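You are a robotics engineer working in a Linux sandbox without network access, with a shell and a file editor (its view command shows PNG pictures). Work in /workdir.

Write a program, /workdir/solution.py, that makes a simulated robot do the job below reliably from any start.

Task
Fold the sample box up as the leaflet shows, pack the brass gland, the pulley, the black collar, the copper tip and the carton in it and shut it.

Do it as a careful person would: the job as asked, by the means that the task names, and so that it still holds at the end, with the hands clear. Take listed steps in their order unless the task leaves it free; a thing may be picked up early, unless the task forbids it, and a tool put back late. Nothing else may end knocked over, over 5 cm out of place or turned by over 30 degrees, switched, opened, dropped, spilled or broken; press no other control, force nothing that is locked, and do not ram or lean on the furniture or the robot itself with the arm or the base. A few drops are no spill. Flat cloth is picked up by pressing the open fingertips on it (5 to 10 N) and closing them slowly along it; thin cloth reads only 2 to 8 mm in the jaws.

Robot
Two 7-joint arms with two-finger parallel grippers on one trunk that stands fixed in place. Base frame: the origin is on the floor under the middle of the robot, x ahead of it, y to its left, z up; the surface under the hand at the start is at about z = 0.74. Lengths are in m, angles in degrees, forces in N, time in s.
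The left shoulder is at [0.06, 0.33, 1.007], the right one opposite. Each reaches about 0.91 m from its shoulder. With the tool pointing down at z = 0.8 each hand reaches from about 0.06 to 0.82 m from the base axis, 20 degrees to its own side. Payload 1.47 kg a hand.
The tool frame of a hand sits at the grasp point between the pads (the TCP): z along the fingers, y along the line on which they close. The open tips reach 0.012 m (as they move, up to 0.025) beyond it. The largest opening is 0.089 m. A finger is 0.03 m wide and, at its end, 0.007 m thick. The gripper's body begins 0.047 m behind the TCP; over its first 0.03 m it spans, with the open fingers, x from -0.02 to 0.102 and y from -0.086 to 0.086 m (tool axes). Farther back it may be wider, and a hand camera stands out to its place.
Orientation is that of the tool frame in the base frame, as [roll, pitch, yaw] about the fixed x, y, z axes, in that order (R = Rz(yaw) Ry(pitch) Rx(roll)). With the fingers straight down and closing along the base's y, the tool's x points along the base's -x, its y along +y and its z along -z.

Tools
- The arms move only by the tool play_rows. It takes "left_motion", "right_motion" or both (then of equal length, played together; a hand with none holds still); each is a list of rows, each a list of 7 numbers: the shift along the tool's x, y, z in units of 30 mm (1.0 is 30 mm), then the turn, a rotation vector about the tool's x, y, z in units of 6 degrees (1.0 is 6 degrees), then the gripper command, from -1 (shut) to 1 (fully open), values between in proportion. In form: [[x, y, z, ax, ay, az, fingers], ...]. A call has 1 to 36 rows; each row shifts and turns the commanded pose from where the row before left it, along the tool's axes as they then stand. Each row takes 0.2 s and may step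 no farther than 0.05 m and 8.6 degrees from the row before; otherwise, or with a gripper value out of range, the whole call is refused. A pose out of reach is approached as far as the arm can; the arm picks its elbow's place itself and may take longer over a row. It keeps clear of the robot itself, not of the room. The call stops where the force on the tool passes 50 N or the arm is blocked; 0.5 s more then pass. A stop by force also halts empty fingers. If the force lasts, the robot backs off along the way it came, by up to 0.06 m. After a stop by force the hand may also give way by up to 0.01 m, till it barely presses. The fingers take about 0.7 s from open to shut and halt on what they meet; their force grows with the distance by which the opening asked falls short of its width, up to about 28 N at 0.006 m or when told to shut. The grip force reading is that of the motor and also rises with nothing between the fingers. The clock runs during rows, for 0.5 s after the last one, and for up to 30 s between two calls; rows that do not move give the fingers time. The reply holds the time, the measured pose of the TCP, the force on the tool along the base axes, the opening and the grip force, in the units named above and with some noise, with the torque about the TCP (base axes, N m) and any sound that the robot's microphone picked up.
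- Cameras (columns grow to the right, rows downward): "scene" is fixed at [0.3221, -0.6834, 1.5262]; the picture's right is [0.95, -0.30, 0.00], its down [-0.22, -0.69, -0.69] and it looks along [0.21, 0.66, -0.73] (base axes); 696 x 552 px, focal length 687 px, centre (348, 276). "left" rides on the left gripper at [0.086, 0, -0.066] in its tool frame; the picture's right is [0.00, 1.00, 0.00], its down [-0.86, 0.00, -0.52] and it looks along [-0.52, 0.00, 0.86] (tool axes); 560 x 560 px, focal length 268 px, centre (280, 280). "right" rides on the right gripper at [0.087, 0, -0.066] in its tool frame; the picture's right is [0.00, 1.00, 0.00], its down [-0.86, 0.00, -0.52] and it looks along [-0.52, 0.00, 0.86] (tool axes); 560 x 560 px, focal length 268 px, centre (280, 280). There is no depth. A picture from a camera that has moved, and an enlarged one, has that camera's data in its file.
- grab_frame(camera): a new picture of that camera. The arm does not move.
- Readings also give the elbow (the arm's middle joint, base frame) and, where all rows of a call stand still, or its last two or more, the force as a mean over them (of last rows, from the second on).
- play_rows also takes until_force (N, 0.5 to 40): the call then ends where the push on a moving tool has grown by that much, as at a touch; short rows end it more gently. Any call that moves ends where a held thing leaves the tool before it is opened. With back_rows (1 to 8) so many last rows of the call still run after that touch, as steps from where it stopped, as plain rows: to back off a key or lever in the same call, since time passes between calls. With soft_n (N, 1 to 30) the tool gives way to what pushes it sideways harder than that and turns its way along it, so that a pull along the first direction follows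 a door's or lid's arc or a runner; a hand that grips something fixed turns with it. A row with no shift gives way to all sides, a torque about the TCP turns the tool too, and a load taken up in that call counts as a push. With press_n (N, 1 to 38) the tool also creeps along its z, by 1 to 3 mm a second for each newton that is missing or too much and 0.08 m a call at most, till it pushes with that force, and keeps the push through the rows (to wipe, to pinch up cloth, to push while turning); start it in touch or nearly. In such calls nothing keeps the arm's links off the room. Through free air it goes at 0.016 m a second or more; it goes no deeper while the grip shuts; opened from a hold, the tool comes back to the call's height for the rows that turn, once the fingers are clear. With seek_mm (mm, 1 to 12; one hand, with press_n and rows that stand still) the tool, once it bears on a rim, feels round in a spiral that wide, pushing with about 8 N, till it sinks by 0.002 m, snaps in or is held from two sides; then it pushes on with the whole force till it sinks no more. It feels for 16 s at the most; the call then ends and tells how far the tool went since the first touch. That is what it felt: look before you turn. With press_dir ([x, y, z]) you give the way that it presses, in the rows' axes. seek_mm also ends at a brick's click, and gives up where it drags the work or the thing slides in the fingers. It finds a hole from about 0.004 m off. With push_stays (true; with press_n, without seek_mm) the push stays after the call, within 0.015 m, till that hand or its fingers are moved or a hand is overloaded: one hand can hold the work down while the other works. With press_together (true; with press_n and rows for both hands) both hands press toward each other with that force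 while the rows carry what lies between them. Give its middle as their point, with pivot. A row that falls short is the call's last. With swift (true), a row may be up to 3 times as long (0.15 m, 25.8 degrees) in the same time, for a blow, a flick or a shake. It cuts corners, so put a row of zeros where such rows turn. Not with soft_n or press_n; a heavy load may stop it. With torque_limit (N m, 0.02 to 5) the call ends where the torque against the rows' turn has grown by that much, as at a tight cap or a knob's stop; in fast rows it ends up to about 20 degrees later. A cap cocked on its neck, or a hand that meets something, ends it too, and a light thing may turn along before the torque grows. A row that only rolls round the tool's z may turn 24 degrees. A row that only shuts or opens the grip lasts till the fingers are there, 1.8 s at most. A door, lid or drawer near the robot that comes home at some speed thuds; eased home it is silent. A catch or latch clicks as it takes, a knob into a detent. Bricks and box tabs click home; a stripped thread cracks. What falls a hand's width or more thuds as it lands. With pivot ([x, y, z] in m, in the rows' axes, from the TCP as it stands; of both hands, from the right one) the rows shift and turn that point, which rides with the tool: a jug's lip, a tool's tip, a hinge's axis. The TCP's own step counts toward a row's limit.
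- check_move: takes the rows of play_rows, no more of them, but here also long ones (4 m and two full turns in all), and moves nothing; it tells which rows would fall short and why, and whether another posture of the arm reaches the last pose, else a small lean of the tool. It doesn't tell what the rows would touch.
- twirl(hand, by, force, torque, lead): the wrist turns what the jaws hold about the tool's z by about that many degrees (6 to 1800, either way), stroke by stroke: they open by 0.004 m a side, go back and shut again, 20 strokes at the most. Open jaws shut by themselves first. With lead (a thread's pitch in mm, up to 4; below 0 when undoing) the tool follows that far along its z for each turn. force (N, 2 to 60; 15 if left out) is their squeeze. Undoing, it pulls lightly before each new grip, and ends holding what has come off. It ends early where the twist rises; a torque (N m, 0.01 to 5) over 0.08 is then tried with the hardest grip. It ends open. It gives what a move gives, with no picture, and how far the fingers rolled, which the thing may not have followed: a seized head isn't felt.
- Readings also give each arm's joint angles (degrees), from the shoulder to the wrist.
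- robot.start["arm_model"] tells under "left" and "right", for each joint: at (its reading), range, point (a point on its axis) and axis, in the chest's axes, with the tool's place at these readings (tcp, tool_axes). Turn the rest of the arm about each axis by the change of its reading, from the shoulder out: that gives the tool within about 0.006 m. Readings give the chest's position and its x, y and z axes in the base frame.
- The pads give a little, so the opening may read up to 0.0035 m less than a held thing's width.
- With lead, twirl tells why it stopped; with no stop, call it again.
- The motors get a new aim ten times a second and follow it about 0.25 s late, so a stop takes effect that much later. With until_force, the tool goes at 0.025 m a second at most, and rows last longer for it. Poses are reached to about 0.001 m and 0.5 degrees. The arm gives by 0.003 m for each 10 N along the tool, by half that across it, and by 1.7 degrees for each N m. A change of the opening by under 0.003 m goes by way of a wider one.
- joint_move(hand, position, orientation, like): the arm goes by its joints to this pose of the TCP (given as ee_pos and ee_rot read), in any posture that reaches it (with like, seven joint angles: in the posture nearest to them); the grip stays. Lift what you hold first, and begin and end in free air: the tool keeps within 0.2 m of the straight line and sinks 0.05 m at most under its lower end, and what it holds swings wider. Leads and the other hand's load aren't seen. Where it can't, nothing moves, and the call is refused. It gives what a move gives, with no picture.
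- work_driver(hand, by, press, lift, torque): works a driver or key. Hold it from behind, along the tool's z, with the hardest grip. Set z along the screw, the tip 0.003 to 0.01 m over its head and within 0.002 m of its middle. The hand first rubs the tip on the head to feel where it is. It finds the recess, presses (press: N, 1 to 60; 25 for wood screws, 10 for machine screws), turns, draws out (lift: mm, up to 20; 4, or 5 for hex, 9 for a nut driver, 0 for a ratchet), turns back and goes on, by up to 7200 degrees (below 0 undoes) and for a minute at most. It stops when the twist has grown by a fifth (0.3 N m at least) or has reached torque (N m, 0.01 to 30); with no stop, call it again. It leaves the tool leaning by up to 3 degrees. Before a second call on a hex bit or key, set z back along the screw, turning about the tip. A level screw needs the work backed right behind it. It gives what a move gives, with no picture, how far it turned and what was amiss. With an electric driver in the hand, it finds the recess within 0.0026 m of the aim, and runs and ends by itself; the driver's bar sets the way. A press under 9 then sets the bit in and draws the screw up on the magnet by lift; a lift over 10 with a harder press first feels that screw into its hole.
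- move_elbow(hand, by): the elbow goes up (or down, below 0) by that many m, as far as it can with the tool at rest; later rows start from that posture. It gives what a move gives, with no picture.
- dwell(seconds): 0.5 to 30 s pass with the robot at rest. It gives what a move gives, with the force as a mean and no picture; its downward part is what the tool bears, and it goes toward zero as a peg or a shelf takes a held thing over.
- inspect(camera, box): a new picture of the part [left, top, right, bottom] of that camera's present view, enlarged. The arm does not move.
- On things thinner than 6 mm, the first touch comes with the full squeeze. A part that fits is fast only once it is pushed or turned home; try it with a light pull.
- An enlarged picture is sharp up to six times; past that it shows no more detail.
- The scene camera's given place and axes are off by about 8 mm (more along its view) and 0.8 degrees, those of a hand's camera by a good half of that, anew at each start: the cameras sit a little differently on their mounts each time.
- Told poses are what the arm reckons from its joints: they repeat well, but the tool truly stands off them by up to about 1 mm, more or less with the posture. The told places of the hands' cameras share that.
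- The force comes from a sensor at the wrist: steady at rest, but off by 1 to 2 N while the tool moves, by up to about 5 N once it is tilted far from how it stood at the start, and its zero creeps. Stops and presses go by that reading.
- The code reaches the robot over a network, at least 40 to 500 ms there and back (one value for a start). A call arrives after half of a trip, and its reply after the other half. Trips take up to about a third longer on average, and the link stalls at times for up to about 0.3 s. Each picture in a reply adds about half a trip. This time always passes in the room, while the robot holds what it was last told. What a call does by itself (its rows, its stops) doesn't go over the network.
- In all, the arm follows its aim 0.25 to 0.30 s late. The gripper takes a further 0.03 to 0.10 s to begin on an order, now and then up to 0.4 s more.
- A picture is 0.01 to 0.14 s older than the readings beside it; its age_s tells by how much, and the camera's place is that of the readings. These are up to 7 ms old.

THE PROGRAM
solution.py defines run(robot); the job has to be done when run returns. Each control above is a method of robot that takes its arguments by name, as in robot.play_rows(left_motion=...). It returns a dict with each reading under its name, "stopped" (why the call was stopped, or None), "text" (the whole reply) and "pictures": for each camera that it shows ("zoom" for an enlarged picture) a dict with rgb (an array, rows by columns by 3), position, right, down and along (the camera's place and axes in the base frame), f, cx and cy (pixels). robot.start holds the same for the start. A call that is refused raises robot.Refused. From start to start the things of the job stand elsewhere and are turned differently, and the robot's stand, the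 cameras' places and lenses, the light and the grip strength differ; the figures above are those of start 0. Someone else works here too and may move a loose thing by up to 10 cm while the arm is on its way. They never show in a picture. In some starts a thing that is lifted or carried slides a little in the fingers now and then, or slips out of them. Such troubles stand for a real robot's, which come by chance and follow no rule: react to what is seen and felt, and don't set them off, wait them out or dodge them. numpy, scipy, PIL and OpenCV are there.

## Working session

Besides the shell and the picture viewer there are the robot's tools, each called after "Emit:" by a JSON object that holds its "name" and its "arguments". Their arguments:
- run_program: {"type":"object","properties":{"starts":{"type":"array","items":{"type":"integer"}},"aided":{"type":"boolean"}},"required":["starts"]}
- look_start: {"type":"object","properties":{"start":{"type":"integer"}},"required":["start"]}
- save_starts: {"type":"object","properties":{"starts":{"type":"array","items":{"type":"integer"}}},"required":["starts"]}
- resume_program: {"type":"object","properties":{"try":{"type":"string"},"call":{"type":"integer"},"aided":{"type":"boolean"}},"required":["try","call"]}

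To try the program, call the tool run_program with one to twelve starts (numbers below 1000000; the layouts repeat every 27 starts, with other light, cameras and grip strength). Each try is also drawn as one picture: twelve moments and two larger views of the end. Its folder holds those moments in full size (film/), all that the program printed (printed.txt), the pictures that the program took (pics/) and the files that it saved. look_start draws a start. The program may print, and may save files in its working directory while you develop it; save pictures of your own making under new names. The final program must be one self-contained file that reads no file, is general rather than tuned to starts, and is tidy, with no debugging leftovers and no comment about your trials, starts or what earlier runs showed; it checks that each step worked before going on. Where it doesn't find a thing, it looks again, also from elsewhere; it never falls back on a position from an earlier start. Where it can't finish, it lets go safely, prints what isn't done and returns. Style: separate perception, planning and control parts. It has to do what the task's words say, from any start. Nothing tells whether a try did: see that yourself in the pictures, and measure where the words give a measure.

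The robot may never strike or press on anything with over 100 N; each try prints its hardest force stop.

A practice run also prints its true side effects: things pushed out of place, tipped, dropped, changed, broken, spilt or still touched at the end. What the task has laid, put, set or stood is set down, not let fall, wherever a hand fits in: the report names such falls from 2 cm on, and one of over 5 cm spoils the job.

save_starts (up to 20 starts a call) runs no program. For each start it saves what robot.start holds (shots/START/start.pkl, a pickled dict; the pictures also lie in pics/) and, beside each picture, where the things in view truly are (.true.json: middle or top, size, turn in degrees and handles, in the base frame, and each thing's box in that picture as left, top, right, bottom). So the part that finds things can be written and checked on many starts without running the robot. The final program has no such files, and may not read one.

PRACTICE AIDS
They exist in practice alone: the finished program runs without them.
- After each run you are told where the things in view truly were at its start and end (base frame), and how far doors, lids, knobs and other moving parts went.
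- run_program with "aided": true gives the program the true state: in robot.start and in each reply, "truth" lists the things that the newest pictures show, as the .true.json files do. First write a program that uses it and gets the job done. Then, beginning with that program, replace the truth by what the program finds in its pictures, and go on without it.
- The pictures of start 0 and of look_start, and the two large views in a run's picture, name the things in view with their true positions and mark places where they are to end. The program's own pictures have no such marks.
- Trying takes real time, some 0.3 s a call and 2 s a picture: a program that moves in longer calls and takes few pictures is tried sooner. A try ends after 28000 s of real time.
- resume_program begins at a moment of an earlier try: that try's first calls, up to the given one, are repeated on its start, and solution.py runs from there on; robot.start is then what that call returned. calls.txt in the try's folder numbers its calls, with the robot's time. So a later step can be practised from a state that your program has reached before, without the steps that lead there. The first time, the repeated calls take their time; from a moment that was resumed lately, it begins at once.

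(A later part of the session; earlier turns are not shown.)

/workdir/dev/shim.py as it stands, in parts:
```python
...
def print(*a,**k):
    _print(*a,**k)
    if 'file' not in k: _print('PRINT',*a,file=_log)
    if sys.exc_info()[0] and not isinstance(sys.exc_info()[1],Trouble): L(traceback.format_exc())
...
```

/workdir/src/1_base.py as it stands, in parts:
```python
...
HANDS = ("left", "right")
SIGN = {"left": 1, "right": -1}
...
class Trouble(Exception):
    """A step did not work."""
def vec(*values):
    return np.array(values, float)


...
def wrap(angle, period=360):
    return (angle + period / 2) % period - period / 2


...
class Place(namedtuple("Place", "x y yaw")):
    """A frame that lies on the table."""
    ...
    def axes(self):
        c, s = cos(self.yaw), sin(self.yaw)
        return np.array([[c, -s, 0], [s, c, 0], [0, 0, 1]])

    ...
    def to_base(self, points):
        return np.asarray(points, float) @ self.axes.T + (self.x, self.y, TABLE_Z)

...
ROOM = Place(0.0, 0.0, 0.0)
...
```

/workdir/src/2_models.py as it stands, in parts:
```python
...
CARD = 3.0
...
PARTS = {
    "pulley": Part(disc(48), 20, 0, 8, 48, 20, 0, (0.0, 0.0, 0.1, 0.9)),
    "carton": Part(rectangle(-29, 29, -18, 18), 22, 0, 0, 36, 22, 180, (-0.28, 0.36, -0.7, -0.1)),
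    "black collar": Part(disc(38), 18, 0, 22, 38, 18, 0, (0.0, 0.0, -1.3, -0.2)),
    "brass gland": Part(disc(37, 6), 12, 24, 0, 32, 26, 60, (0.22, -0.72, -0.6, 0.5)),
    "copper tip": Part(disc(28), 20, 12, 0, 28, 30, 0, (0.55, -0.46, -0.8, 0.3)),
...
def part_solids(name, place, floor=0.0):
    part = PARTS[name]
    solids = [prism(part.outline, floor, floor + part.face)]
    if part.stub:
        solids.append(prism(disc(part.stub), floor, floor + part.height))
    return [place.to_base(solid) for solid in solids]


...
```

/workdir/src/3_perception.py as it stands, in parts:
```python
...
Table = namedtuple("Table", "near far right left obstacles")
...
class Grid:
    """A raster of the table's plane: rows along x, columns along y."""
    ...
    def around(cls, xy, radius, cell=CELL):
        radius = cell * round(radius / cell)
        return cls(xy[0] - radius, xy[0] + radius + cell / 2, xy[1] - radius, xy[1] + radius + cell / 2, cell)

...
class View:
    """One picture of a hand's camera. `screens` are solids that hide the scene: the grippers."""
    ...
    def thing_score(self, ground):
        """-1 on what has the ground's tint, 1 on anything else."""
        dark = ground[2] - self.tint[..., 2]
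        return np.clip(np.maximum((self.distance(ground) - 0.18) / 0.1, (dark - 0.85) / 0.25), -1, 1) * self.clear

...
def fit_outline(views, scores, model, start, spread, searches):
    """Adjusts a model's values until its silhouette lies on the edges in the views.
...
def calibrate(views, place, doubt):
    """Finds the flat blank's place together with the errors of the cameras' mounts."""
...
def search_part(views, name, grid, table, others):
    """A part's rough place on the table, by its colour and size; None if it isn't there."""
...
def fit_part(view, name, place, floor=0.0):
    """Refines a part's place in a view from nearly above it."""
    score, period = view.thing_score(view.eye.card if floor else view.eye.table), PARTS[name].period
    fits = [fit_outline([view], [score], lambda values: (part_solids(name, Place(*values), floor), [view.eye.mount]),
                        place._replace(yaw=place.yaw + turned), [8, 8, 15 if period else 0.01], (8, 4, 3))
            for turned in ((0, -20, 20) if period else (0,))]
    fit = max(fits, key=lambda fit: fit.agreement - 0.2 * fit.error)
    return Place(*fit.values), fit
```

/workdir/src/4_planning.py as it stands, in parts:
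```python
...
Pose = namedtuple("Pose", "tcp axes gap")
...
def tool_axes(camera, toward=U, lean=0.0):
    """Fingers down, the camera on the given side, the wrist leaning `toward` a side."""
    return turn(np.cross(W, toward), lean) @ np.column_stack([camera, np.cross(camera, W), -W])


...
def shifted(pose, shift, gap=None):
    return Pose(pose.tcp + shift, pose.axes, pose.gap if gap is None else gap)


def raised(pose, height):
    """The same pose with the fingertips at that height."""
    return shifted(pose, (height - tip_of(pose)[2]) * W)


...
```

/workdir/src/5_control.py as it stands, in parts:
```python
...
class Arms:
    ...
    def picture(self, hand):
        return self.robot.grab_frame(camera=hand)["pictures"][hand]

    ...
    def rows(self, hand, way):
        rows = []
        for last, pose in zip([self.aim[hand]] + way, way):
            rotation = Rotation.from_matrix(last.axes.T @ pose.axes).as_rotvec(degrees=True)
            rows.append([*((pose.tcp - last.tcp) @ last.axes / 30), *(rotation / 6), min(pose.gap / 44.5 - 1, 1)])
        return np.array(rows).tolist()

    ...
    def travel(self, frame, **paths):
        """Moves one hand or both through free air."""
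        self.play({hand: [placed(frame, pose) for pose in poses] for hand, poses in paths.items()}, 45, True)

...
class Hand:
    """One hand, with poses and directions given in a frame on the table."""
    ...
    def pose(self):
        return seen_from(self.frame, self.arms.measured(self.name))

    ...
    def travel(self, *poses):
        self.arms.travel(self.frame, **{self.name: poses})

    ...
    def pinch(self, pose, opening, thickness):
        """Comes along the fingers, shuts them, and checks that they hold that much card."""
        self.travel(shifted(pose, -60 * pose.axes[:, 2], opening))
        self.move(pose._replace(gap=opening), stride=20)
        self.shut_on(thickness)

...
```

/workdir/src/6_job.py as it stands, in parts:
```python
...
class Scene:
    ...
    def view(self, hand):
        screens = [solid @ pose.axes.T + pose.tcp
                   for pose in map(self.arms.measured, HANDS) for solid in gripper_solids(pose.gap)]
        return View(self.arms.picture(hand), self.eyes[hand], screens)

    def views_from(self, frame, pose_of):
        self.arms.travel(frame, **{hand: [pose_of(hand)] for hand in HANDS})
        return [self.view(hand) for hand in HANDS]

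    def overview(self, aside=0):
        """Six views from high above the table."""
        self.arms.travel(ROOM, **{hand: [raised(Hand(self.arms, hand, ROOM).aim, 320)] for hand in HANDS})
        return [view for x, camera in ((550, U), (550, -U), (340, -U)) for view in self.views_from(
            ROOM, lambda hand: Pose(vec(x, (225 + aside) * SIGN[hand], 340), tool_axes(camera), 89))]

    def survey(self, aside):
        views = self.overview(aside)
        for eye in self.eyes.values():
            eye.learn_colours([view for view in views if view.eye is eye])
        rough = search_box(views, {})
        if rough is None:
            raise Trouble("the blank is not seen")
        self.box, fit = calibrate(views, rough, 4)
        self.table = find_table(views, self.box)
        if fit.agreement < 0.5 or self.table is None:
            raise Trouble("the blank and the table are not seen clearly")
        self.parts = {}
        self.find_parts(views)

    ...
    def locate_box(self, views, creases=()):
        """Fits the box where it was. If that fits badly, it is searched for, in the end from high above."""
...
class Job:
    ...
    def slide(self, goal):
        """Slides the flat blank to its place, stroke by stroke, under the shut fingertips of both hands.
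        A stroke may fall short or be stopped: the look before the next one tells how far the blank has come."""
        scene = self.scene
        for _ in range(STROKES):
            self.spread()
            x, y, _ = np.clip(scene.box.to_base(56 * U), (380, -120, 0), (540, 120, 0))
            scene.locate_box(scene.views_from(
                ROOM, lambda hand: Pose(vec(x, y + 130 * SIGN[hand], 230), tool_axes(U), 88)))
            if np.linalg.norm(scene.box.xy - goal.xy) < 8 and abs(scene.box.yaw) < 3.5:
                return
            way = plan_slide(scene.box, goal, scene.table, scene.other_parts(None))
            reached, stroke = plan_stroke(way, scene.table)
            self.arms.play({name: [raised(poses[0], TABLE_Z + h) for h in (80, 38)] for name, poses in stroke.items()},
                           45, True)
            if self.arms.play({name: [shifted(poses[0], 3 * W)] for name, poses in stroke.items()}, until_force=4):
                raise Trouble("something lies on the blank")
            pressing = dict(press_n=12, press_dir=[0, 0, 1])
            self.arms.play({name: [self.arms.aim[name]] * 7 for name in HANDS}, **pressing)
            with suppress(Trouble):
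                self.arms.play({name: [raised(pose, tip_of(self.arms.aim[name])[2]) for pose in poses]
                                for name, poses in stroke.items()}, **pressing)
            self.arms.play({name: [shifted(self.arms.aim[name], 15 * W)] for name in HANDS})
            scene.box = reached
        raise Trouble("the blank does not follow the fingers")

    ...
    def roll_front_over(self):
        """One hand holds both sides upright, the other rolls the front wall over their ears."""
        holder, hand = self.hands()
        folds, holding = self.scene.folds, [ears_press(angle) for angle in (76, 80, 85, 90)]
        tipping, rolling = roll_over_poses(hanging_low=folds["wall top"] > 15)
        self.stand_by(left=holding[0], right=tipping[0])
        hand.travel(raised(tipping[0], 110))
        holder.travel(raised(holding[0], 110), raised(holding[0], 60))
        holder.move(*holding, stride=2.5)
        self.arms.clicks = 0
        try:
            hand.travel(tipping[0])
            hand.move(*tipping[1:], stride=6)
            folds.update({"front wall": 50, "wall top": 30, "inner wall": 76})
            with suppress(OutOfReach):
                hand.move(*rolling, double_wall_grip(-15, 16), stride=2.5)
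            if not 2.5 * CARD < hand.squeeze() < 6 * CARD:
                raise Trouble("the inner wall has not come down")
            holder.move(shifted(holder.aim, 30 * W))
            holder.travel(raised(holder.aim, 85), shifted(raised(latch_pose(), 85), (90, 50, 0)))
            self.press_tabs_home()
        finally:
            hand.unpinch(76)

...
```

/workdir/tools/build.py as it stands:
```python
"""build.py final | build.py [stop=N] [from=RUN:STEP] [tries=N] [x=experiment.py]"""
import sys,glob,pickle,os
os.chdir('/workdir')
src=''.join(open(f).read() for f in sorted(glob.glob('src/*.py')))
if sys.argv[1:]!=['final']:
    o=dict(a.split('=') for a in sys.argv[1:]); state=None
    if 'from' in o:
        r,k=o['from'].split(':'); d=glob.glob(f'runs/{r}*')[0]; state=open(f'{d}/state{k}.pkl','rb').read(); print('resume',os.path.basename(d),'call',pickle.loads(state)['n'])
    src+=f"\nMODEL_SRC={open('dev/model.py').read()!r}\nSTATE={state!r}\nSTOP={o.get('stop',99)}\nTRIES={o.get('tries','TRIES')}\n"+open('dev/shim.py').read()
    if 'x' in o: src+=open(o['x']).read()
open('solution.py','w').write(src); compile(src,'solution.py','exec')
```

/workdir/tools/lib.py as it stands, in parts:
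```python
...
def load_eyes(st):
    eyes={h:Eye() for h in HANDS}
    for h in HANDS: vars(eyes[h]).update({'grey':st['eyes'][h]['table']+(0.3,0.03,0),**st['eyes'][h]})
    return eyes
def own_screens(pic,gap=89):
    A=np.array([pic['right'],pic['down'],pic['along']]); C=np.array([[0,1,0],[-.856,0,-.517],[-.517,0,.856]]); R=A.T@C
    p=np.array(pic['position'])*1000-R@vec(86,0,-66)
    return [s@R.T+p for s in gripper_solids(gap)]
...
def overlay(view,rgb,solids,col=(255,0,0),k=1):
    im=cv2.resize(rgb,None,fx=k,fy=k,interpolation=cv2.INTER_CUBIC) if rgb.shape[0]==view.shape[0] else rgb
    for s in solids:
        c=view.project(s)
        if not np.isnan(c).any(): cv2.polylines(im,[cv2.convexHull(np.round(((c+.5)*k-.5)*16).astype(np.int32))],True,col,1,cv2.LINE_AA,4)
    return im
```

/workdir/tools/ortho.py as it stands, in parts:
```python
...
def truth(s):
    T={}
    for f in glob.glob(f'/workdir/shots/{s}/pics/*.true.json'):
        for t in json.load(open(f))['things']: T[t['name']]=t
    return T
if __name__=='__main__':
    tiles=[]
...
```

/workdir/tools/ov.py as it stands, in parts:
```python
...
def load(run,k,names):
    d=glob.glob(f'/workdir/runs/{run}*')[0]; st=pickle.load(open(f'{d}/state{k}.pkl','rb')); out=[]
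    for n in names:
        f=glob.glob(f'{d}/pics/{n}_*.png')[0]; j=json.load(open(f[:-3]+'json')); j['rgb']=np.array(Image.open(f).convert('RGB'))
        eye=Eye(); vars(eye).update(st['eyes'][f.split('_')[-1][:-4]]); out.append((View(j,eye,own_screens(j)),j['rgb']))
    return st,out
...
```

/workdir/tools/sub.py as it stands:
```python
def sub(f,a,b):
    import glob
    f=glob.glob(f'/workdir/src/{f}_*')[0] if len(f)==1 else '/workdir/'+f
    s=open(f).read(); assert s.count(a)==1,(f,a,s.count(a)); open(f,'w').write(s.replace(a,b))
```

```bash
cd /workdir && for d in runs/09[678]_*; do echo ${d:5}; grep "CAL" $d/log.txt | sed 's/.*a[01]\.[0-9]* //' | python3 -c "
import sys,numpy as np
np.set_printoptions(precision=1,suppress=True,linewidth=200)
L=[np.array(eval(l)) for l in sys.stdin]
print('   last',L[-1],'\n   diff',L[0]-L[-1])"; done | head -70
```

```text
096_start27
   last [ 0.2  0.1 -5.6 -0.  -0.2 -0.4  1.2  0.3  7.2  0.2  0.1 -0.4] 
   diff [-0.7  2.4  3.7  0.5  0.2 -0.1  0.3  3.3 -1.6  0.4 -0.   0. ]
096_start28
   last [ -1.4  -0.2   4.7  -0.5   0.4   0.1   2.5  -2.3 -10.5  -0.5  -0.1  -0.5] 
   diff [ 2.   5.  -2.2  0.6 -0.3  0.  -0.2  1.3  1.7  0.2 -0.1  0.3]
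096_start29
   last [ 1.8  5.   1.3 -0.   0.1  0.1  5.5 -4.8  3.   0.7 -0.4 -0.6] 
   diff [0. 0. 0. 0. 0. 0. 0. 0. 0. 0. 0. 0.]
096_start30
   last [ 1.8 -4.8  1.2  0.1 -0.2 -0.1 -1.4 -0.7 -6.6 -0.2  0.   0.6] 
   diff [ 1.1  1.2  0.6  0.3 -0.1  0.   1.1  6.   1.2  0.6 -0.1  0. ]
096_start31
   last [ 1.5 -0.2 -3.9  0.1 -0.4 -0.3  5.9 -5.8 -1.1  0.1 -0.2  0.1] 
   diff [-1.3  4.   0.2  0.4  0.   0.  -0.6  1.1  0.6  0.2  0.1  0. ]
096_start32
   last [-2.7  5.3  3.  -0.2  0.6  0.2 -1.7  3.1 -4.4 -0.5 -0.3 -0.2] 
   diff [ 1.7 -2.   0.5 -0.2 -0.3 -0.  -1.5  2.2 -0.1  0.3  0.2  0.1]
096_start33
   last [-0.5 -0.6  1.1 -0.8  0.2  0.1 -2.4 -3.3  6.  -0.2  0.5  0. ] 
   diff [ 0.3  0.7  0.9  0.2 -0.1  0.1  2.1  3.1 -0.5  0.3 -0.3  0.1]
096_start34
   last [ 2.6  1.  -1.3 -0.1 -0.7  0.1 -1.  -4.5  2.6  0.1  0.   0.1] 
   diff [-0.   4.6  1.3  0.6  0.1 -0.1 -0.6  0.1  1.7  0.1  0.1  0.1]
097_start29
   last [ 1.9  3.5  0.5 -0.3  0.1  0.1  3.9 -9.1  3.2  0.2 -0.2 -0.5] 
   diff [-0.2  1.7  0.8  0.3 -0.  -0.   1.1  3.5 -0.   0.4 -0.1 -0. ]
097_start33
   last [-0.5 -0.5  1.1 -0.8  0.2  0.  -2.7 -3.   6.1 -0.2  0.6 -0. ] 
   diff [ 0.4  1.7  1.5  0.3 -0.1  0.1  2.1  2.6 -0.6  0.3 -0.4  0.1]
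097_start35
   last [-1.8 -5.4  0.3 -0.2  0.2  0.   1.7 -3.3 -3.8 -0.6 -0.3 -0. ] 
   diff [-0.4  5.  -0.3  0.6  0.1 -0.  -0.3  1.8  1.   0.4  0.1 -0. ]
097_start36
   last [  2.6  -4.2   6.3  -0.2   0.2  -0.2   0.4  -4.  -10.3   0.2  -0.    0. ] 
   diff [ 0.4  1.5  0.7  0.3 -0.1 -0.1 -0.4  3.5  1.7  0.4  0.1 -0. ]
097_start37
   last [-1.7 -1.  10.5 -0.5  0.3  0.3  3.  -5.4 -1.7 -0.6 -0.  -0.1] 
   diff [-1.1  2.3  0.3  0.3  0.1  0.   1.3  4.6  0.9  0.6 -0.1 -0.1]
097_start38
   last [-3.8 -1.6 -4.2 -0.3 -0.2 -0.6 -0.3 -0.1 -2.8 -0.7  0.  -1.2] 
   diff [ 1.2  1.1  1.   0.2 -0.3  0.2  2.6  4.9 -0.7  0.6 -0.3  0.2]
097_start39
   last [ 2.5 -0.7  7.4 -0.2  0.   0.5 -0.5 -8.5  5.2 -0.6  0.8 -0.7] 
   diff [ 0.2  0.1  1.9  0.  -0.  -0.1  1.3  6.1 -1.3  0.8 -0.1  0.1]
097_start40
   last [-0.7  0.9 -3.  -0.3  0.   0.1 -1.9 -2.   3.5 -0.4  0.3 -0.4] 
   diff [ 0.8  1.5 -0.9  0.2 -0.1 -0.  -0.4  1.8  1.6  0.4 -0.1  0.2]
098_start30
   last [ 2.1 -4.8  1.2  0.1 -0.3  0.1 -0.1 -0.8 -7.7 -0.1 -0.3  0.8] 
   diff [ 0.9  1.4  0.6  0.3 -0.  -0.2  0.   6.1  2.3  0.6  0.2 -0.2]
098_start36
   last [  2.6  -4.5   6.5  -0.3   0.2  -0.2   0.   -4.2 -10.5   0.2   0.   -0.1] 
   diff [ 0.3  1.8  0.6  0.4 -0.1  0.  -0.1  3.7  1.7  0.4  0.   0. ]
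098_start41
   last [ 4.9 -0.6  0.3  0.1 -0.5 -0.4  0.8 -4.  -1.1 -0.6  0.1 -0.1] 
   diff [-4.1  8.8 -2.7  0.7  0.2  0.4 -0.3  5.5  3.5  0.9 -0.  -0.1]
098_start42
   last [-1.4 -3.6  1.  -0.5 -0.2  0.  -4.4 -1.9  1.8 -0.   0.3  0.1] 
   diff [-0.2  3.5 -0.1  0.4  0.1 -0.1  0.1  1.2  1.3  0.3  0.  -0. ]
098_start43
   last [-5.7 -1.8 -1.6 -0.1 -0.4 -0.8 -2.9 -0.3 -2.9 -0.4 -0.1 -0.2] 
   diff [ 0.1 -0.6  0.9  0.  -0.  -0.1  0.5  5.6  0.3  0.6  0.  -0. ]
098_start44
   last [-5.5  3.5  1.1 -0.1 -0.3  0.1 -0.5 -6.8 -0.5 -1.3  0.5  0.3] 
   diff [-0.1  0.6  1.   0.1  0.   0.   0.7 11.4  0.2  1.2 -0.1  0. ]
```

```bash
cd /workdir && ls runs/098_start41/pics | head -30 | tr '\n' ' '; grep -h "obst" runs/09[678]_*/log.txt | sed 's/.*obst//' | sort | uniq | head -30; grep -h "SPOT brass" runs/09[678]_*/log.txt | awk '{print}' | grep -o "n[0-9]* a[0-9.]* err.*tilt 0" | awk '{split($2,a,"a"); if (a[2]<0.68) print}' | head -30
```

```text
000_left.json 000_left.png 000_right.json 000_right.png 000_scene.json 000_scene.png 004_left.json 004_left.png 005_right.json 005_right.png 008_left.json 008_left.png 009_right.json 009_right.png 011_left.json 011_left.png 012_right.json 012_right.png 018_left.json 018_left.png 021_left.json 021_left.png 038_left.json 038_left.png 041_left.json 041_left.png 045_left.json 045_left.png 049_left.json 049_left.png  [(array([ 608., -624.]), array([ 876., -208.]))]
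 [(array([ 612., -576.]), array([876., -84.]))]
 [(array([ 640., -484.]), array([924.,  24.]))]
 [(array([ 656., -716.]), array([ 876., -200.]))]
 [(array([ 676., -532.]), array([ 976., -176.])), (array([ 724., -624.]), array([ 868., -484.]))]
 [(array([ 680., -508.]), array([ 976., -176.])), (array([ 724., -624.]), array([ 868., -484.]))]
 [(array([ 688., -492.]), array([ 976., -148.]))]
 [(array([ 716., -500.]), array([924., -88.]))]
 [(array([ 728., -716.]), array([ 932., -464.])), (array([ 724., -488.]), array([ 964., -264.]))]
 [(array([ 736., -576.]), array([920., -92.]))]
 [(array([ 740., -484.]), array([920., -56.]))]
 [(array([ 740., -504.]), array([ 972., -248.])), (array([ 752., -672.]), array([ 908., -500.]))]
 [(array([ 740., -672.]), array([ 892., -488.])), (array([ 760., -500.]), array([ 976., -180.]))]
 [(array([ 744., -512.]), array([1024.,   -8.]))]
 [(array([ 744., -660.]), array([ 876., -500.])), (array([ 764., -508.]), array([ 976., -188.]))]
 [(array([ 760., -496.]), array([1024.,    0.]))]
 [(array([ 760., -496.]), array([1028.,    0.]))]
 [(array([ 764., -716.]), array([ 924., -520.])), (array([ 768., -496.]), array([ 924., -268.]))]
 [(array([ 804., -520.]), array([1028., -184.]))]
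 [(array([ 816., -520.]), array([1028., -272.]))]
n31 a0.65 err [ 2.3  0.6 -1. ] tilt 0
n24 a0.49 err [ 1.8 -0.1  3.8] tilt 0
n24 a0.51 err [ 1.8 -0.1  5.1] tilt 0
n22 a0.59 err [-1.7 -2.2  4.2] tilt 0
n18 a0.45 err [ 1.5 -0.1 -0.4] tilt 0
n24 a0.53 err [  2.8   2.  -13.6] tilt 0
n26 a0.54 err [ 1.1 -1.   0.1] tilt 0
n22 a0.45 err [ 1.  -0.7  1.2] tilt 0
n21 a0.57 err [ -0.9  -1.7 -21.3] tilt 0
n40 a0.66 err [-3.2  2.4 -3.5] tilt 0
n23 a0.59 err [-0.4 -0.5 -0.6] tilt 0
n23 a0.61 err [-0.9  0.4 -6.2] tilt 0
n22 a0.59 err [ 0.  -1.2  0.8] tilt 0
n27 a0.61 err [-0.9  0.9  1.3] tilt 0
n29 a0.54 err [-2.1 -0.   0.6] tilt 0
n34 a0.61 err [-1.8  0.1  0.3] tilt 0
n37 a0.59 err [ -5.4   5.7 -24.5] tilt 0
n43 a0.58 err [-1.4  9.  -4.6] tilt 0
n39 a0.53 err [ -4.9   6.3 -23.1] tilt 0
n43 a0.60 err [-1.6  8.6 -4.1] tilt 0
n42 a0.57 err [-3.6  5.  -1.4] tilt 0
n23 a0.56 err [ 0.6 -0.9 -0. ] tilt 0
n30 a0.65 err [ 0.7 -1.3 -0.2] tilt 0
n23 a0.65 err [-1.2 -1.3 -1. ] tilt 0
n30 a0.62 err [-0.2 -1.2 -0.6] tilt 0
n29 a0.58 err [-0.2 -1.3  0.2] tilt 0
```

```bash
cd /workdir && python3 - <<'E'
from PIL import Image
fs=['038_left','041_left']
ims=[Image.open(f'runs/098_start41/pics/{f}.png').convert('RGB') for f in fs]
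out=Image.new('RGB',(1120,560))
for i,im in enumerate(ims): out.paste(im.crop((140,60,420,340)).resize((560,560),Image.BICUBIC),(560*i,0))
out.save('/tmp/g.png')
E
```

```text
(no output)
```

View /tmp/g.png

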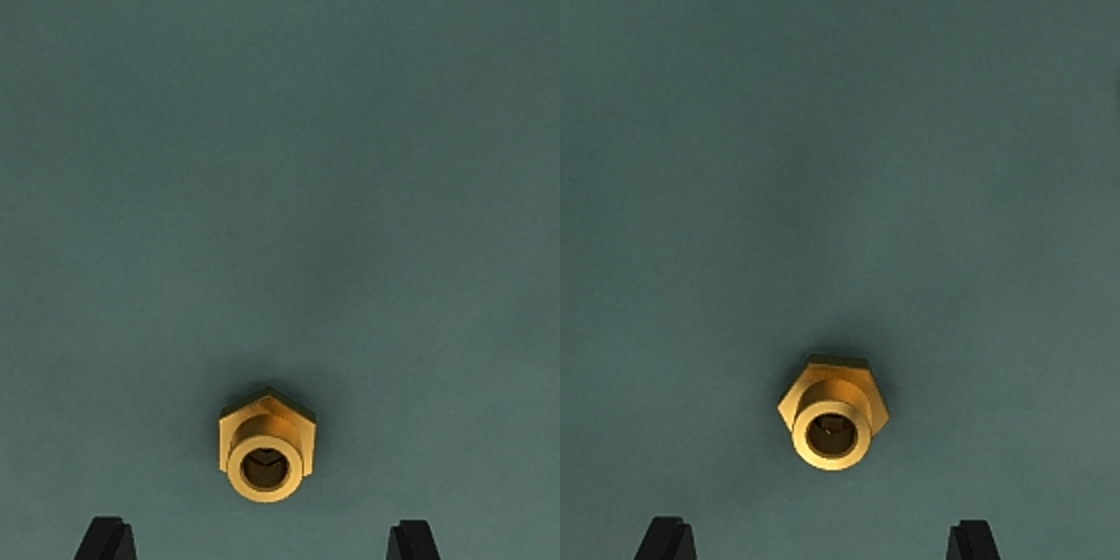

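```bash
cd /workdir && cat > /tmp/gl.py <<'E'
exec(open('/workdir/tools/lib.py').read())
from PIL import Image
def pic(f):
    j=json.load(open(f[:-4]+'.json')); j['rgb']=np.array(Image.open(f).convert('RGB')); return j
run='runs/098_start41'
st=pickle.load(open(run+'/state1.pkl','rb')); eyes=load_eyes(st); table=Table(*st['table'])
out=[]
for f in ('038_left','041_left'):
    p=pic(f'{run}/pics/{f}.png'); v=View(p,eyes['left'],own_screens(p,55))
    r=search_part([v],'brass gland',Grid.around((754,132),150),table,[])
    pl,fit=fit_part(v,'brass gland',r); print(r,pl,fit)
    score=v.thing_score(v.eye.table)
    for t in (0,-20,20):
        F=fit_outline([v],[score],lambda values:(part_solids('brass gland',Place(*values),0),[v.eye.mount]),r._replace(yaw=r.yaw+t),[8,8,15],(8,4,3)); print('  ',t,F)
    for im in (p['rgb'],np.dstack([((score+1)*127).astype(np.uint8)]*3)):
        o=overlay(v,im.copy(),part_solids('brass gland',pl),k=4); out.append(o[4*220:4*340,4*220:4*340])
Image.fromarray(np.hstack(out)).resize((1440,360)).save('/tmp/g.png')
print(eyes['left'].table,eyes['left'].card)
E
python3 /tmp/gl.py
```

```text
Place(x=np.float64(748.0), y=np.float64(138.0), yaw=np.float64(0.0)) Place(x=np.float64(746.6658553130085), y=np.float64(138.57159422643548), yaw=np.float64(0.23543174454928548)) Fit(values=array([746.7, 138.6,   0.2]), count=40, agreement=np.float64(0.6), error=np.float64(1.4837241562574632))
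   0 Fit(values=array([746.7, 138.6,   0.2]), count=40, agreement=np.float64(0.6), error=np.float64(1.4837241562574632))
   -20 Fit(values=array([748.4, 138.7, -14.1]), count=40, agreement=np.float64(0.525), error=np.float64(1.3523395010636894))
   20 Fit(values=array([746.6, 138.7,  22.8]), count=37, agreement=np.float64(0.5365853658536586), error=np.float64(1.3443405933902062))
Place(x=np.float64(751.0), y=np.float64(141.0), yaw=np.float64(45.0)) Place(x=np.float64(749.4383616680457), y=np.float64(141.23072447550769), yaw=np.float64(57.25778066577104)) Fit(values=array([749.4, 141.2,  57.3]), count=38, agreement=np.float64(0.5952380952380952), error=np.float64(1.3024550230258616))
   0 Fit(values=array([750.6, 142. ,  42.7]), count=45, agreement=np.float64(0.5555555555555556), error=np.float64(1.646093830858609))
   -20 Fit(values=array([749.6, 141.5,  29.2]), count=37, agreement=np.float64(0.5365853658536586), error=np.float64(1.5226038545469358))
   20 Fit(values=array([749.4, 141.2,  57.3]), count=38, agreement=np.float64(0.5952380952380952), error=np.float64(1.3024550230258616))
[-0.3 -0.1  4.7] [ 0.2 -0.3  4.8]
```

View /tmp/g.png

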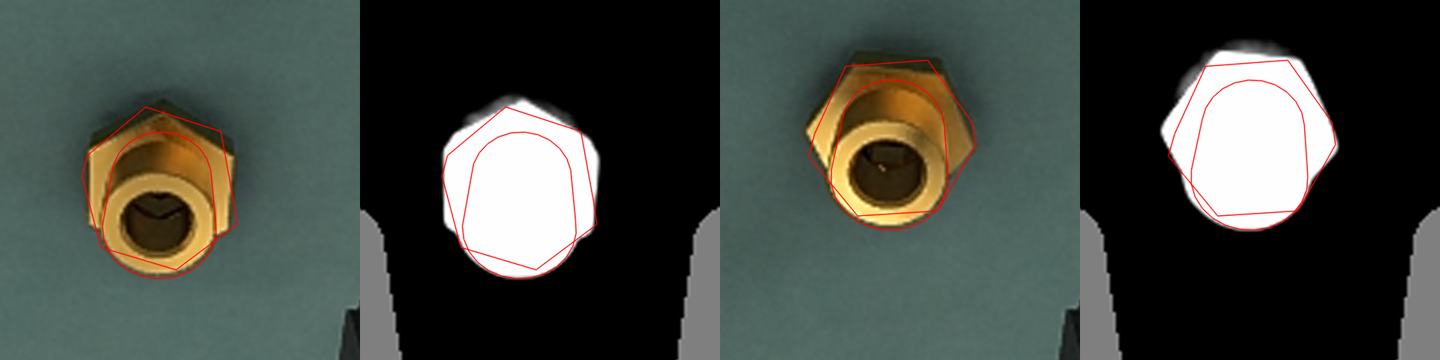

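```bash
cd /workdir && cat > /tmp/gl2.py <<'E'
exec(open('/workdir/tools/lib.py').read())
from PIL import Image
from multiprocessing import Pool
def pic(f):
    j=json.load(open(f[:-4]+'.json')); j['rgb']=np.array(Image.open(f).convert('RGB')); return j
def hand_of(p):
    r,d,a=[np.array(p[k]) for k in('right','down','along')]
    x=-0.855*d-0.519*a; z=-0.519*d+0.855*a; A=np.column_stack([x,r,z])
    return np.array(p['position'])*1000-A@(86,0,-66),A
def fit_part2(view, name, place, floor=0.0):
    score, period = view.thing_score(view.eye.card if floor else view.eye.table), PARTS[name].period
    def model(values):
        solids = part_solids(name, Place(*values[:3]), floor)
        middle = solids[0].mean(0)
        return [middle + values[3] * (solid - middle) for solid in solids], [view.eye.mount]
    fits = [fit_outline([view], [score], model, [*place.xy, place.yaw + turned, 1.03], [8, 8, 15 if period else 0.01, 0.02], (8, 4, 3))
            for turned in ((0, -20, 20) if period else (0,))]
    fit = max(fits, key=lambda fit: fit.agreement - 0.2 * fit.error)
    return Place(*fit.values[:3]), fit
def do(run):
    out=[]
    try: sts=[pickle.load(open(run+f'/state{k}.pkl','rb')) for k in (1,3)]
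    except Exception: return out
    fs=[f for f in sorted(glob.glob(run+'/pics/*.png')) if not f.split('/')[-1].startswith('000')]
    calls=[int(l.split()[0]) for l in open(run+'/calls.txt') if 'grab_frame' in l]
    lines=open(run+'/log.txt').read().split('\n'); last=0; table=Table(*sts[0]['table'])
    for l in lines:
        m=re.match(r'(\d+) \d+s',l)
        if m: last=int(m[1])
        m=re.match(r'\s+SPOT (.*) True \[(.*?)\] n\d+ a[\d.]+ err \[(.*?)\] tilt 0',l)
        if m and last+1 in calls and last+2 not in calls:
            f=fs[calls.index(last+1)]; p=pic(f); hand='left' if 'left' in f.split('/')[-1] else 'right'
            eye=load_eyes(sts[last>sts[1]['n']-30])[hand]; name=m[1]
            logged=np.array(m[2].split(),float); truth=logged-np.array(m[3].split(),float)
            c,A=hand_of(p); inbox=c[2]>850
            v=View(p,eye,own_screens(p,80 if inbox else PARTS[name].width+24))
            r=search_part([v],name,Grid.around(logged[:2],30),table,[])
            if r is None: continue
            row=[run[-11:],name,inbox,last>sts[1]['n']-30]
            for F in (fit_part,fit_part2):
                pl,fit=F(v,name,r,CARD*inbox)
                if not(fit.count>8 and fit.agreement>0.3): pl=r
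                row.append((np.linalg.norm(pl.xy-truth[:2]),abs(wrap(pl.yaw-truth[2],PARTS[name].period or .001)),fit.agreement,fit.values[-1]))
            out.append(row)
    return out
if __name__=='__main__':
    with Pool(4) as P: rows=sum(P.map(do,sorted(glob.glob('/workdir/runs/09[678]_*'))),[])
    pickle.dump(rows,open('/tmp/rows.pkl','wb'))
    np.set_printoptions(precision=2)
    for inbox,late in ((False,False),(False,True),(True,True)):
        for name in PARTS:
            a=np.array([r[4:] for r in rows if r[1]==name and r[2]==inbox and r[3]==late])
            if len(a): print(inbox,late,name,len(a),'old mean',a[:,0,:3].mean(0),'max',a[:,0,:2].max(0),'| new',a[:,1].mean(0),'max',a[:,1,:2].max(0))
E
head -5 runs/098_start41/calls.txt; nproc; time python3 /tmp/gl2.py
```

```text
1 1.3 s play_rows
2 6.9 s play_rows
3 7.1 s grab_frame
4 7.4 s grab_frame
5 13.1 s play_rows
2
False False pulley 15 old mean [2.63 0.   0.87] max [7.38 0.  ] | new [2.53 0.   0.95 1.  ] max [7.6 0. ]
False False carton 2 old mean [0.92 0.25 0.75] max [1.61 0.29] | new [0.7  0.49 0.86 0.98] max [0.76 0.57]
False False black collar 12 old mean [2.72 0.   0.81] max [7.11 0.  ] | new [2.64 0.   0.93 0.98] max [7.09 0.  ]
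False False brass gland 24 old mean [2.88 3.66 0.85] max [ 8.66 21.48] | new [2.82 1.14 0.98 1.02] max [7.91 4.41]
False False copper tip 2 old mean [1.51 0.   0.77] max [1.54 0.  ] | new [1.52 0.   0.88 1.02] max [1.66 0.  ]
False True pulley 28 old mean [4.47 0.   0.89] max [96.19  0.  ] | new [4.48 0.   0.93 0.99] max [96.19  0.  ]
False True carton 26 old mean [2.47 0.52 0.8 ] max [29.35  5.5 ] | new [2.57 0.55 0.89 0.99] max [29.35  5.5 ]
False True black collar 26 old mean [1.68 0.   0.73] max [2.62 0.  ] | new [1.61 0.   0.9  0.97] max [2.79 0.  ]
False True brass gland 31 old mean [1.15 1.21 0.94] max [2.32 4.79] | new [1.2  0.98 0.97 1.01] max [2.34 5.24]
False True copper tip 21 old mean [1.37 0.   0.88] max [4.19 0.  ] | new [1.39 0.   0.9  1.  ] max [4.17 0.  ]
True True pulley 105 old mean [1.3  0.   0.51] max [3.2 0. ] | new [1.34 0.   0.52 1.02] max [3.4 0. ]
True True carton 84 old mean [1.24 0.46 0.78] max [2.88 3.  ] | new [1.46 0.43 0.79 1.01] max [5.33 3.  ]
True True black collar 63 old mean [1.99 0.   0.2 ] max [5.58 0.  ] | new [2.01 0.   0.23 1.  ] max [3.86 0.  ]
True True brass gland 42 old mean [1.39 1.01 0.72] max [ 3.79 13.96] | new [1.35 0.58 0.73 1.01] max [3.54 2.69]
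True True copper tip 20 old mean [1.83 0.   0.59] max [5.24 0.  ] | new [2.   0.   0.62 0.97] max [5.24 0.  ]
real	0m57.394s
user	1m40.632s
sys	0m6.862s
```

```bash
cd /workdir && sed -i 's/turned, 1.03\]/turned, 1.0]/; s/0.01, 0.02\]/0.01, 0.01]/' /tmp/gl2.py && python3 /tmp/gl2.py && python3 - <<'E'
import pickle,numpy as np
np.set_printoptions(precision=2,suppress=True)
for r in pickle.load(open('/tmp/rows.pkl','rb')):
    if r[5][0]>3.4 and r[3]: print(r[:4],np.array(r[4]),np.array(r[5]))
E
```

```text
False False pulley 15 old mean [2.63 0.   0.87] max [7.38 0.  ] | new [2.53 0.   0.95 1.  ] max [7.6 0. ]
False False carton 2 old mean [0.92 0.25 0.75] max [1.61 0.29] | new [0.7  0.49 0.86 0.98] max [0.76 0.58]
False False black collar 12 old mean [2.72 0.   0.81] max [7.11 0.  ] | new [2.64 0.   0.93 0.98] max [7.09 0.  ]
False False brass gland 24 old mean [2.88 3.66 0.85] max [ 8.66 21.48] | new [2.81 1.23 0.97 1.02] max [7.92 5.03]
False False copper tip 2 old mean [1.51 0.   0.77] max [1.54 0.  ] | new [1.49 0.   0.87 1.02] max [1.61 0.  ]
False True pulley 28 old mean [4.47 0.   0.89] max [96.19  0.  ] | new [4.48 0.   0.93 0.99] max [96.19  0.  ]
False True carton 26 old mean [2.47 0.52 0.8 ] max [29.35  5.5 ] | new [2.57 0.54 0.89 0.99] max [29.35  5.5 ]
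False True black collar 26 old mean [1.68 0.   0.73] max [2.62 0.  ] | new [1.62 0.   0.9  0.97] max [2.79 0.  ]
False True brass gland 31 old mean [1.15 1.21 0.94] max [2.32 4.79] | new [1.19 0.89 0.97 1.01] max [2.34 5.02]
False True copper tip 21 old mean [1.37 0.   0.88] max [4.19 0.  ] | new [1.39 0.   0.89 1.  ] max [4.18 0.  ]
True True pulley 105 old mean [1.3  0.   0.51] max [3.2 0. ] | new [1.28 0.   0.51 1.01] max [3.2 0. ]
True True carton 84 old mean [1.24 0.46 0.78] max [2.88 3.  ] | new [1.36 0.43 0.79 1.01] max [5.33 3.  ]
True True black collar 63 old mean [1.99 0.   0.2 ] max [5.58 0.  ] | new [1.98 0.   0.22 0.99] max [4. 0.]
True True brass gland 42 old mean [1.39 1.01 0.72] max [ 3.79 13.96] | new [1.43 0.97 0.73 1.01] max [ 3.75 14.02]
True True copper tip 20 old mean [1.83 0.   0.59] max [5.24 0.  ] | new [2.02 0.   0.61 0.97] max [5.24 0.  ]
['096_start27', 'copper tip', np.True_, True] [5.24 0.   0.29 0.  ] [5.24 0.   0.29 1.  ]
['096_start28', 'black collar', np.True_, True] [ 3.57  0.    0.22 -0.  ] [3.57 0.   0.22 1.  ]
['096_start28', 'black collar', np.True_, True] [3.57 0.   0.12 0.  ] [3.57 0.   0.11 0.96]
['096_start28', 'black collar', np.True_, True] [ 3.57  0.    0.02 -0.  ] [3.57 0.   0.02 1.  ]
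['096_start31', 'carton', np.False_, True] [ 29.35   5.5    0.07 172.11] [29.35  5.5   0.18  0.98]
['096_start34', 'brass gland', np.True_, True] [ 3.79 13.96  0.5  14.04] [ 3.75 14.02  0.54  1.  ]
['097_start36', 'black collar', np.True_, True] [ 5.1   0.    0.36 -0.  ] [3.53 0.   0.51 0.93]
['097_start40', 'brass gland', np.True_, True] [ 2.06  0.65  0.54 -1.35] [3.57 0.37 0.63 1.11]
['097_start40', 'copper tip', np.True_, True] [3.58 0.   0.2  0.  ] [3.58 0.   0.2  1.  ]
['098_start36', 'black collar', np.True_, True] [5.58 0.   0.42 0.  ] [3.79 0.   0.48 0.92]
['098_start36', 'black collar', np.True_, True] [2.97 0.   0.25 0.  ] [4.   0.   0.39 0.94]
['098_start41', 'carton', np.False_, True] [ 4.67  0.03  0.79 12.97] [4.28 0.18 0.84 0.99]
['098_start41', 'copper tip', np.False_, True] [ 4.19  0.    0.89 -0.  ] [4.18 0.   0.87 1.  ]
['098_start43', 'pulley', np.False_, True] [96.19  0.    0.    0.  ] [96.19  0.    0.    1.  ]
['098_start43', 'carton', np.True_, True] [  0.94   0.23   0.54 153.23] [4.89 0.36 0.63 1.11]
['098_start43', 'carton', np.True_, True] [  0.78   0.04   0.48 153.04] [5.33 0.13 0.59 1.12]
['098_start44', 'copper tip', np.False_, True] [3.46 0.   0.83 0.  ] [3.45 0.   0.89 1.  ]
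```

```bash
cd /workdir && cp -r src keep/src_v4 && python3 - <<'E'
exec(open('/workdir/tools/sub.py').read())
sub('3','''    """Refines a part's place in a view from nearly above it."""
    score, period = view.thing_score(view.eye.card if floor else view.eye.table), PARTS[name].period
    fits = [fit_outline([view], [score], lambda values: (part_solids(name, Place(*values), floor), [view.eye.mount]),
                        place._replace(yaw=place.yaw + turned), [8, 8, 15 if period else 0.01], (8, 4, 3))
            for turned in ((0, -20, 20) if period else (0,))]
    fit = max(fits, key=lambda fit: fit.agreement - 0.2 * fit.error)
    return Place(*fit.values), fit
''','''    """Refines a part's place in a view from nearly above it. Blur may make the part look a little larger or smaller."""
    score, period = view.thing_score(view.eye.card if floor else view.eye.table), PARTS[name].period

    def model(values):
        solids = part_solids(name, Place(*values[:3]), floor)
        middle, size = solids[0].mean(0), 1 + 0.05 * np.tanh(values[3])
        return [middle + size * (solid - middle) for solid in solids], [view.eye.mount]
    fits = [fit_outline([view], [score], model, [*place.xy, place.yaw + turned, 0], [8, 8, 15 if period else 0.01, 0.5],
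                        (8, 4, 3)) for turned in ((0, -20, 20) if period else (0,))]
    fit = max(fits, key=lambda fit: fit.agreement - 0.2 * fit.error)
    return Place(*fit.values[:3]), fit
''')
sub('5','''        """Comes along the fingers, shuts them, and checks that they hold that much card."""
        self.travel(shifted(pose, -60 * pose.axes[:, 2], opening))''','''        """Comes steeply from above, shuts the fingers, and checks that they hold that much card."""
        self.travel(shifted(pose, 30 * W - 30 * pose.axes[:, 2], opening))''')
sub('6','''        self.arms.travel(ROOM, **{hand: [raised(Hand(self.arms, hand, ROOM).aim, 320)] for hand in HANDS})
''','''        with suppress(OutOfReach):
            self.arms.travel(ROOM, **{hand: [raised(Hand(self.arms, hand, ROOM).aim, 320)] for hand in HANDS})
''')
sub('6','''    def survey(self, aside):
''','''    def views_of_blank(self, height):
        x, y, _ = np.clip(self.box.to_base(56 * U), (380, -120, 0), (540, 120, 0))
        return self.views_from(ROOM, lambda hand: Pose(vec(x, y + 130 * SIGN[hand], height), tool_axes(U), 88))

    def survey(self, aside):
''')
sub('6','''            x, y, _ = np.clip(scene.box.to_base(56 * U), (380, -120, 0), (540, 120, 0))
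            scene.locate_box(scene.views_from(
                ROOM, lambda hand: Pose(vec(x, y + 130 * SIGN[hand], 230), tool_axes(U), 88)))
''','''            scene.locate_box(scene.views_of_blank(230))
''')
E
sed -i 's/for F in (fit_part,fit_part2)/for F in (fit_part2,fit_part)/' /tmp/gl2.py && python3 /tmp/gl2.py | sed 's/old mean.*| new/new/'; grep -h "obst" runs/0[789]*/log.txt | sed 's/.*obst//' | grep -o "(array(\[[ 0-9.,-]*\]), array(\[[ 0-9.,-]*\]))" | tr -d 'ary()[],' | sort -n | uniq | head -8
```

```text
False False pulley 15 new [ 2.53  0.    0.95 -0.08] max [7.6 0. ]
False False carton 2 new [ 0.7   0.48  0.86 -0.44] max [0.76 0.57]
False False black collar 12 new [ 2.64  0.    0.93 -0.5 ] max [7.09 0.  ]
False False brass gland 24 new [2.82 1.18 0.97 0.7 ] max [7.95 4.8 ]
False False copper tip 2 new [1.49 0.   0.87 0.49] max [1.63 0.  ]
False True pulley 28 new [ 4.48  0.    0.93 -0.18] max [96.19  0.  ]
False True carton 26 new [ 2.57  0.54  0.89 -0.27] max [29.35  5.5 ]
False True black collar 26 new [ 1.61  0.    0.9  -0.64] max [2.79 0.  ]
False True brass gland 31 new [1.2  1.04 0.97 0.22] max [2.34 5.05]
False True copper tip 21 new [ 1.4   0.    0.89 -0.01] max [4.17 0.  ]
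True True pulley 105 new [1.27 0.   0.52 0.18] max [3.2 0. ]
True True carton 84 new [1.28 0.4  0.79 0.16] max [2.83 3.  ]
True True black collar 63 new [ 1.97  0.    0.22 -0.31] max [4.42 0.  ]
True True brass gland 42 new [1.35 0.9  0.73 0.15] max [ 3.58 13.95]
True True copper tip 20 new [ 1.85  0.    0.59 -0.25] max [5.24 0.  ]
 608. -624.  876. -208.
 612. -576. 876. -84.
 640. -484. 924.  24.
 656. -716.  876. -200.
 656. -720.  876. -204.
 676. -532.  976. -176.
 680. -508.  976. -176.
 688. -492.  976. -148.
```

View /workdir/runs/098_start44/pics/000_scene.png

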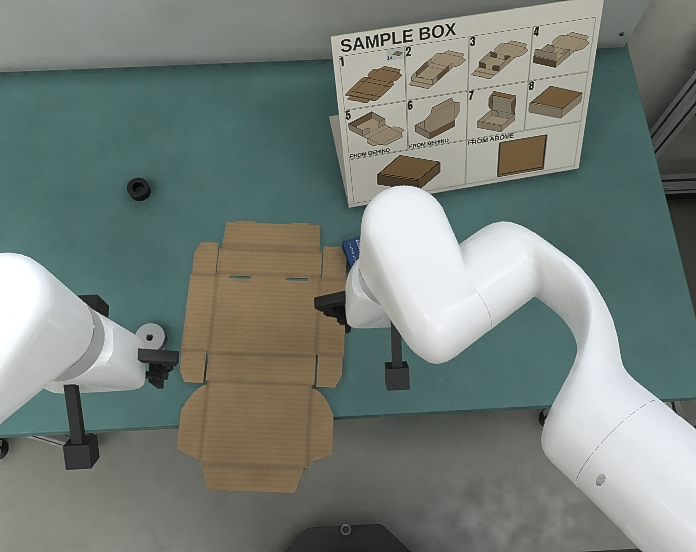

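```bash
cd /workdir && python3 - <<'E'
exec(open('/workdir/tools/sub.py').read())
sub('6','''    def views_of_blank(self, height):''','''    def views_of_blank(self, height, camera):''')
sub('6','''SIGN[hand], height), tool_axes(U), 88))

    def survey(self, aside):
''','''SIGN[hand], height), tool_axes(camera), 88))

    def survey(self, aside):
        """Finds the blank, the table and the parts. A low look at the blank tells a camera's shift from its tilt."""
''')
sub('6','''scene.views_of_blank(230)''','''scene.views_of_blank(230, U)''')
sub('6','''            raise Trouble("the blank and the table are not seen clearly")
''','''            raise Trouble("the blank and the table are not seen clearly")
        self.box, _ = calibrate(views + self.views_of_blank(120, -U), self.box, 4)
''')
E
python3 tools/build.py stop=2
```

```text
(no output)
```

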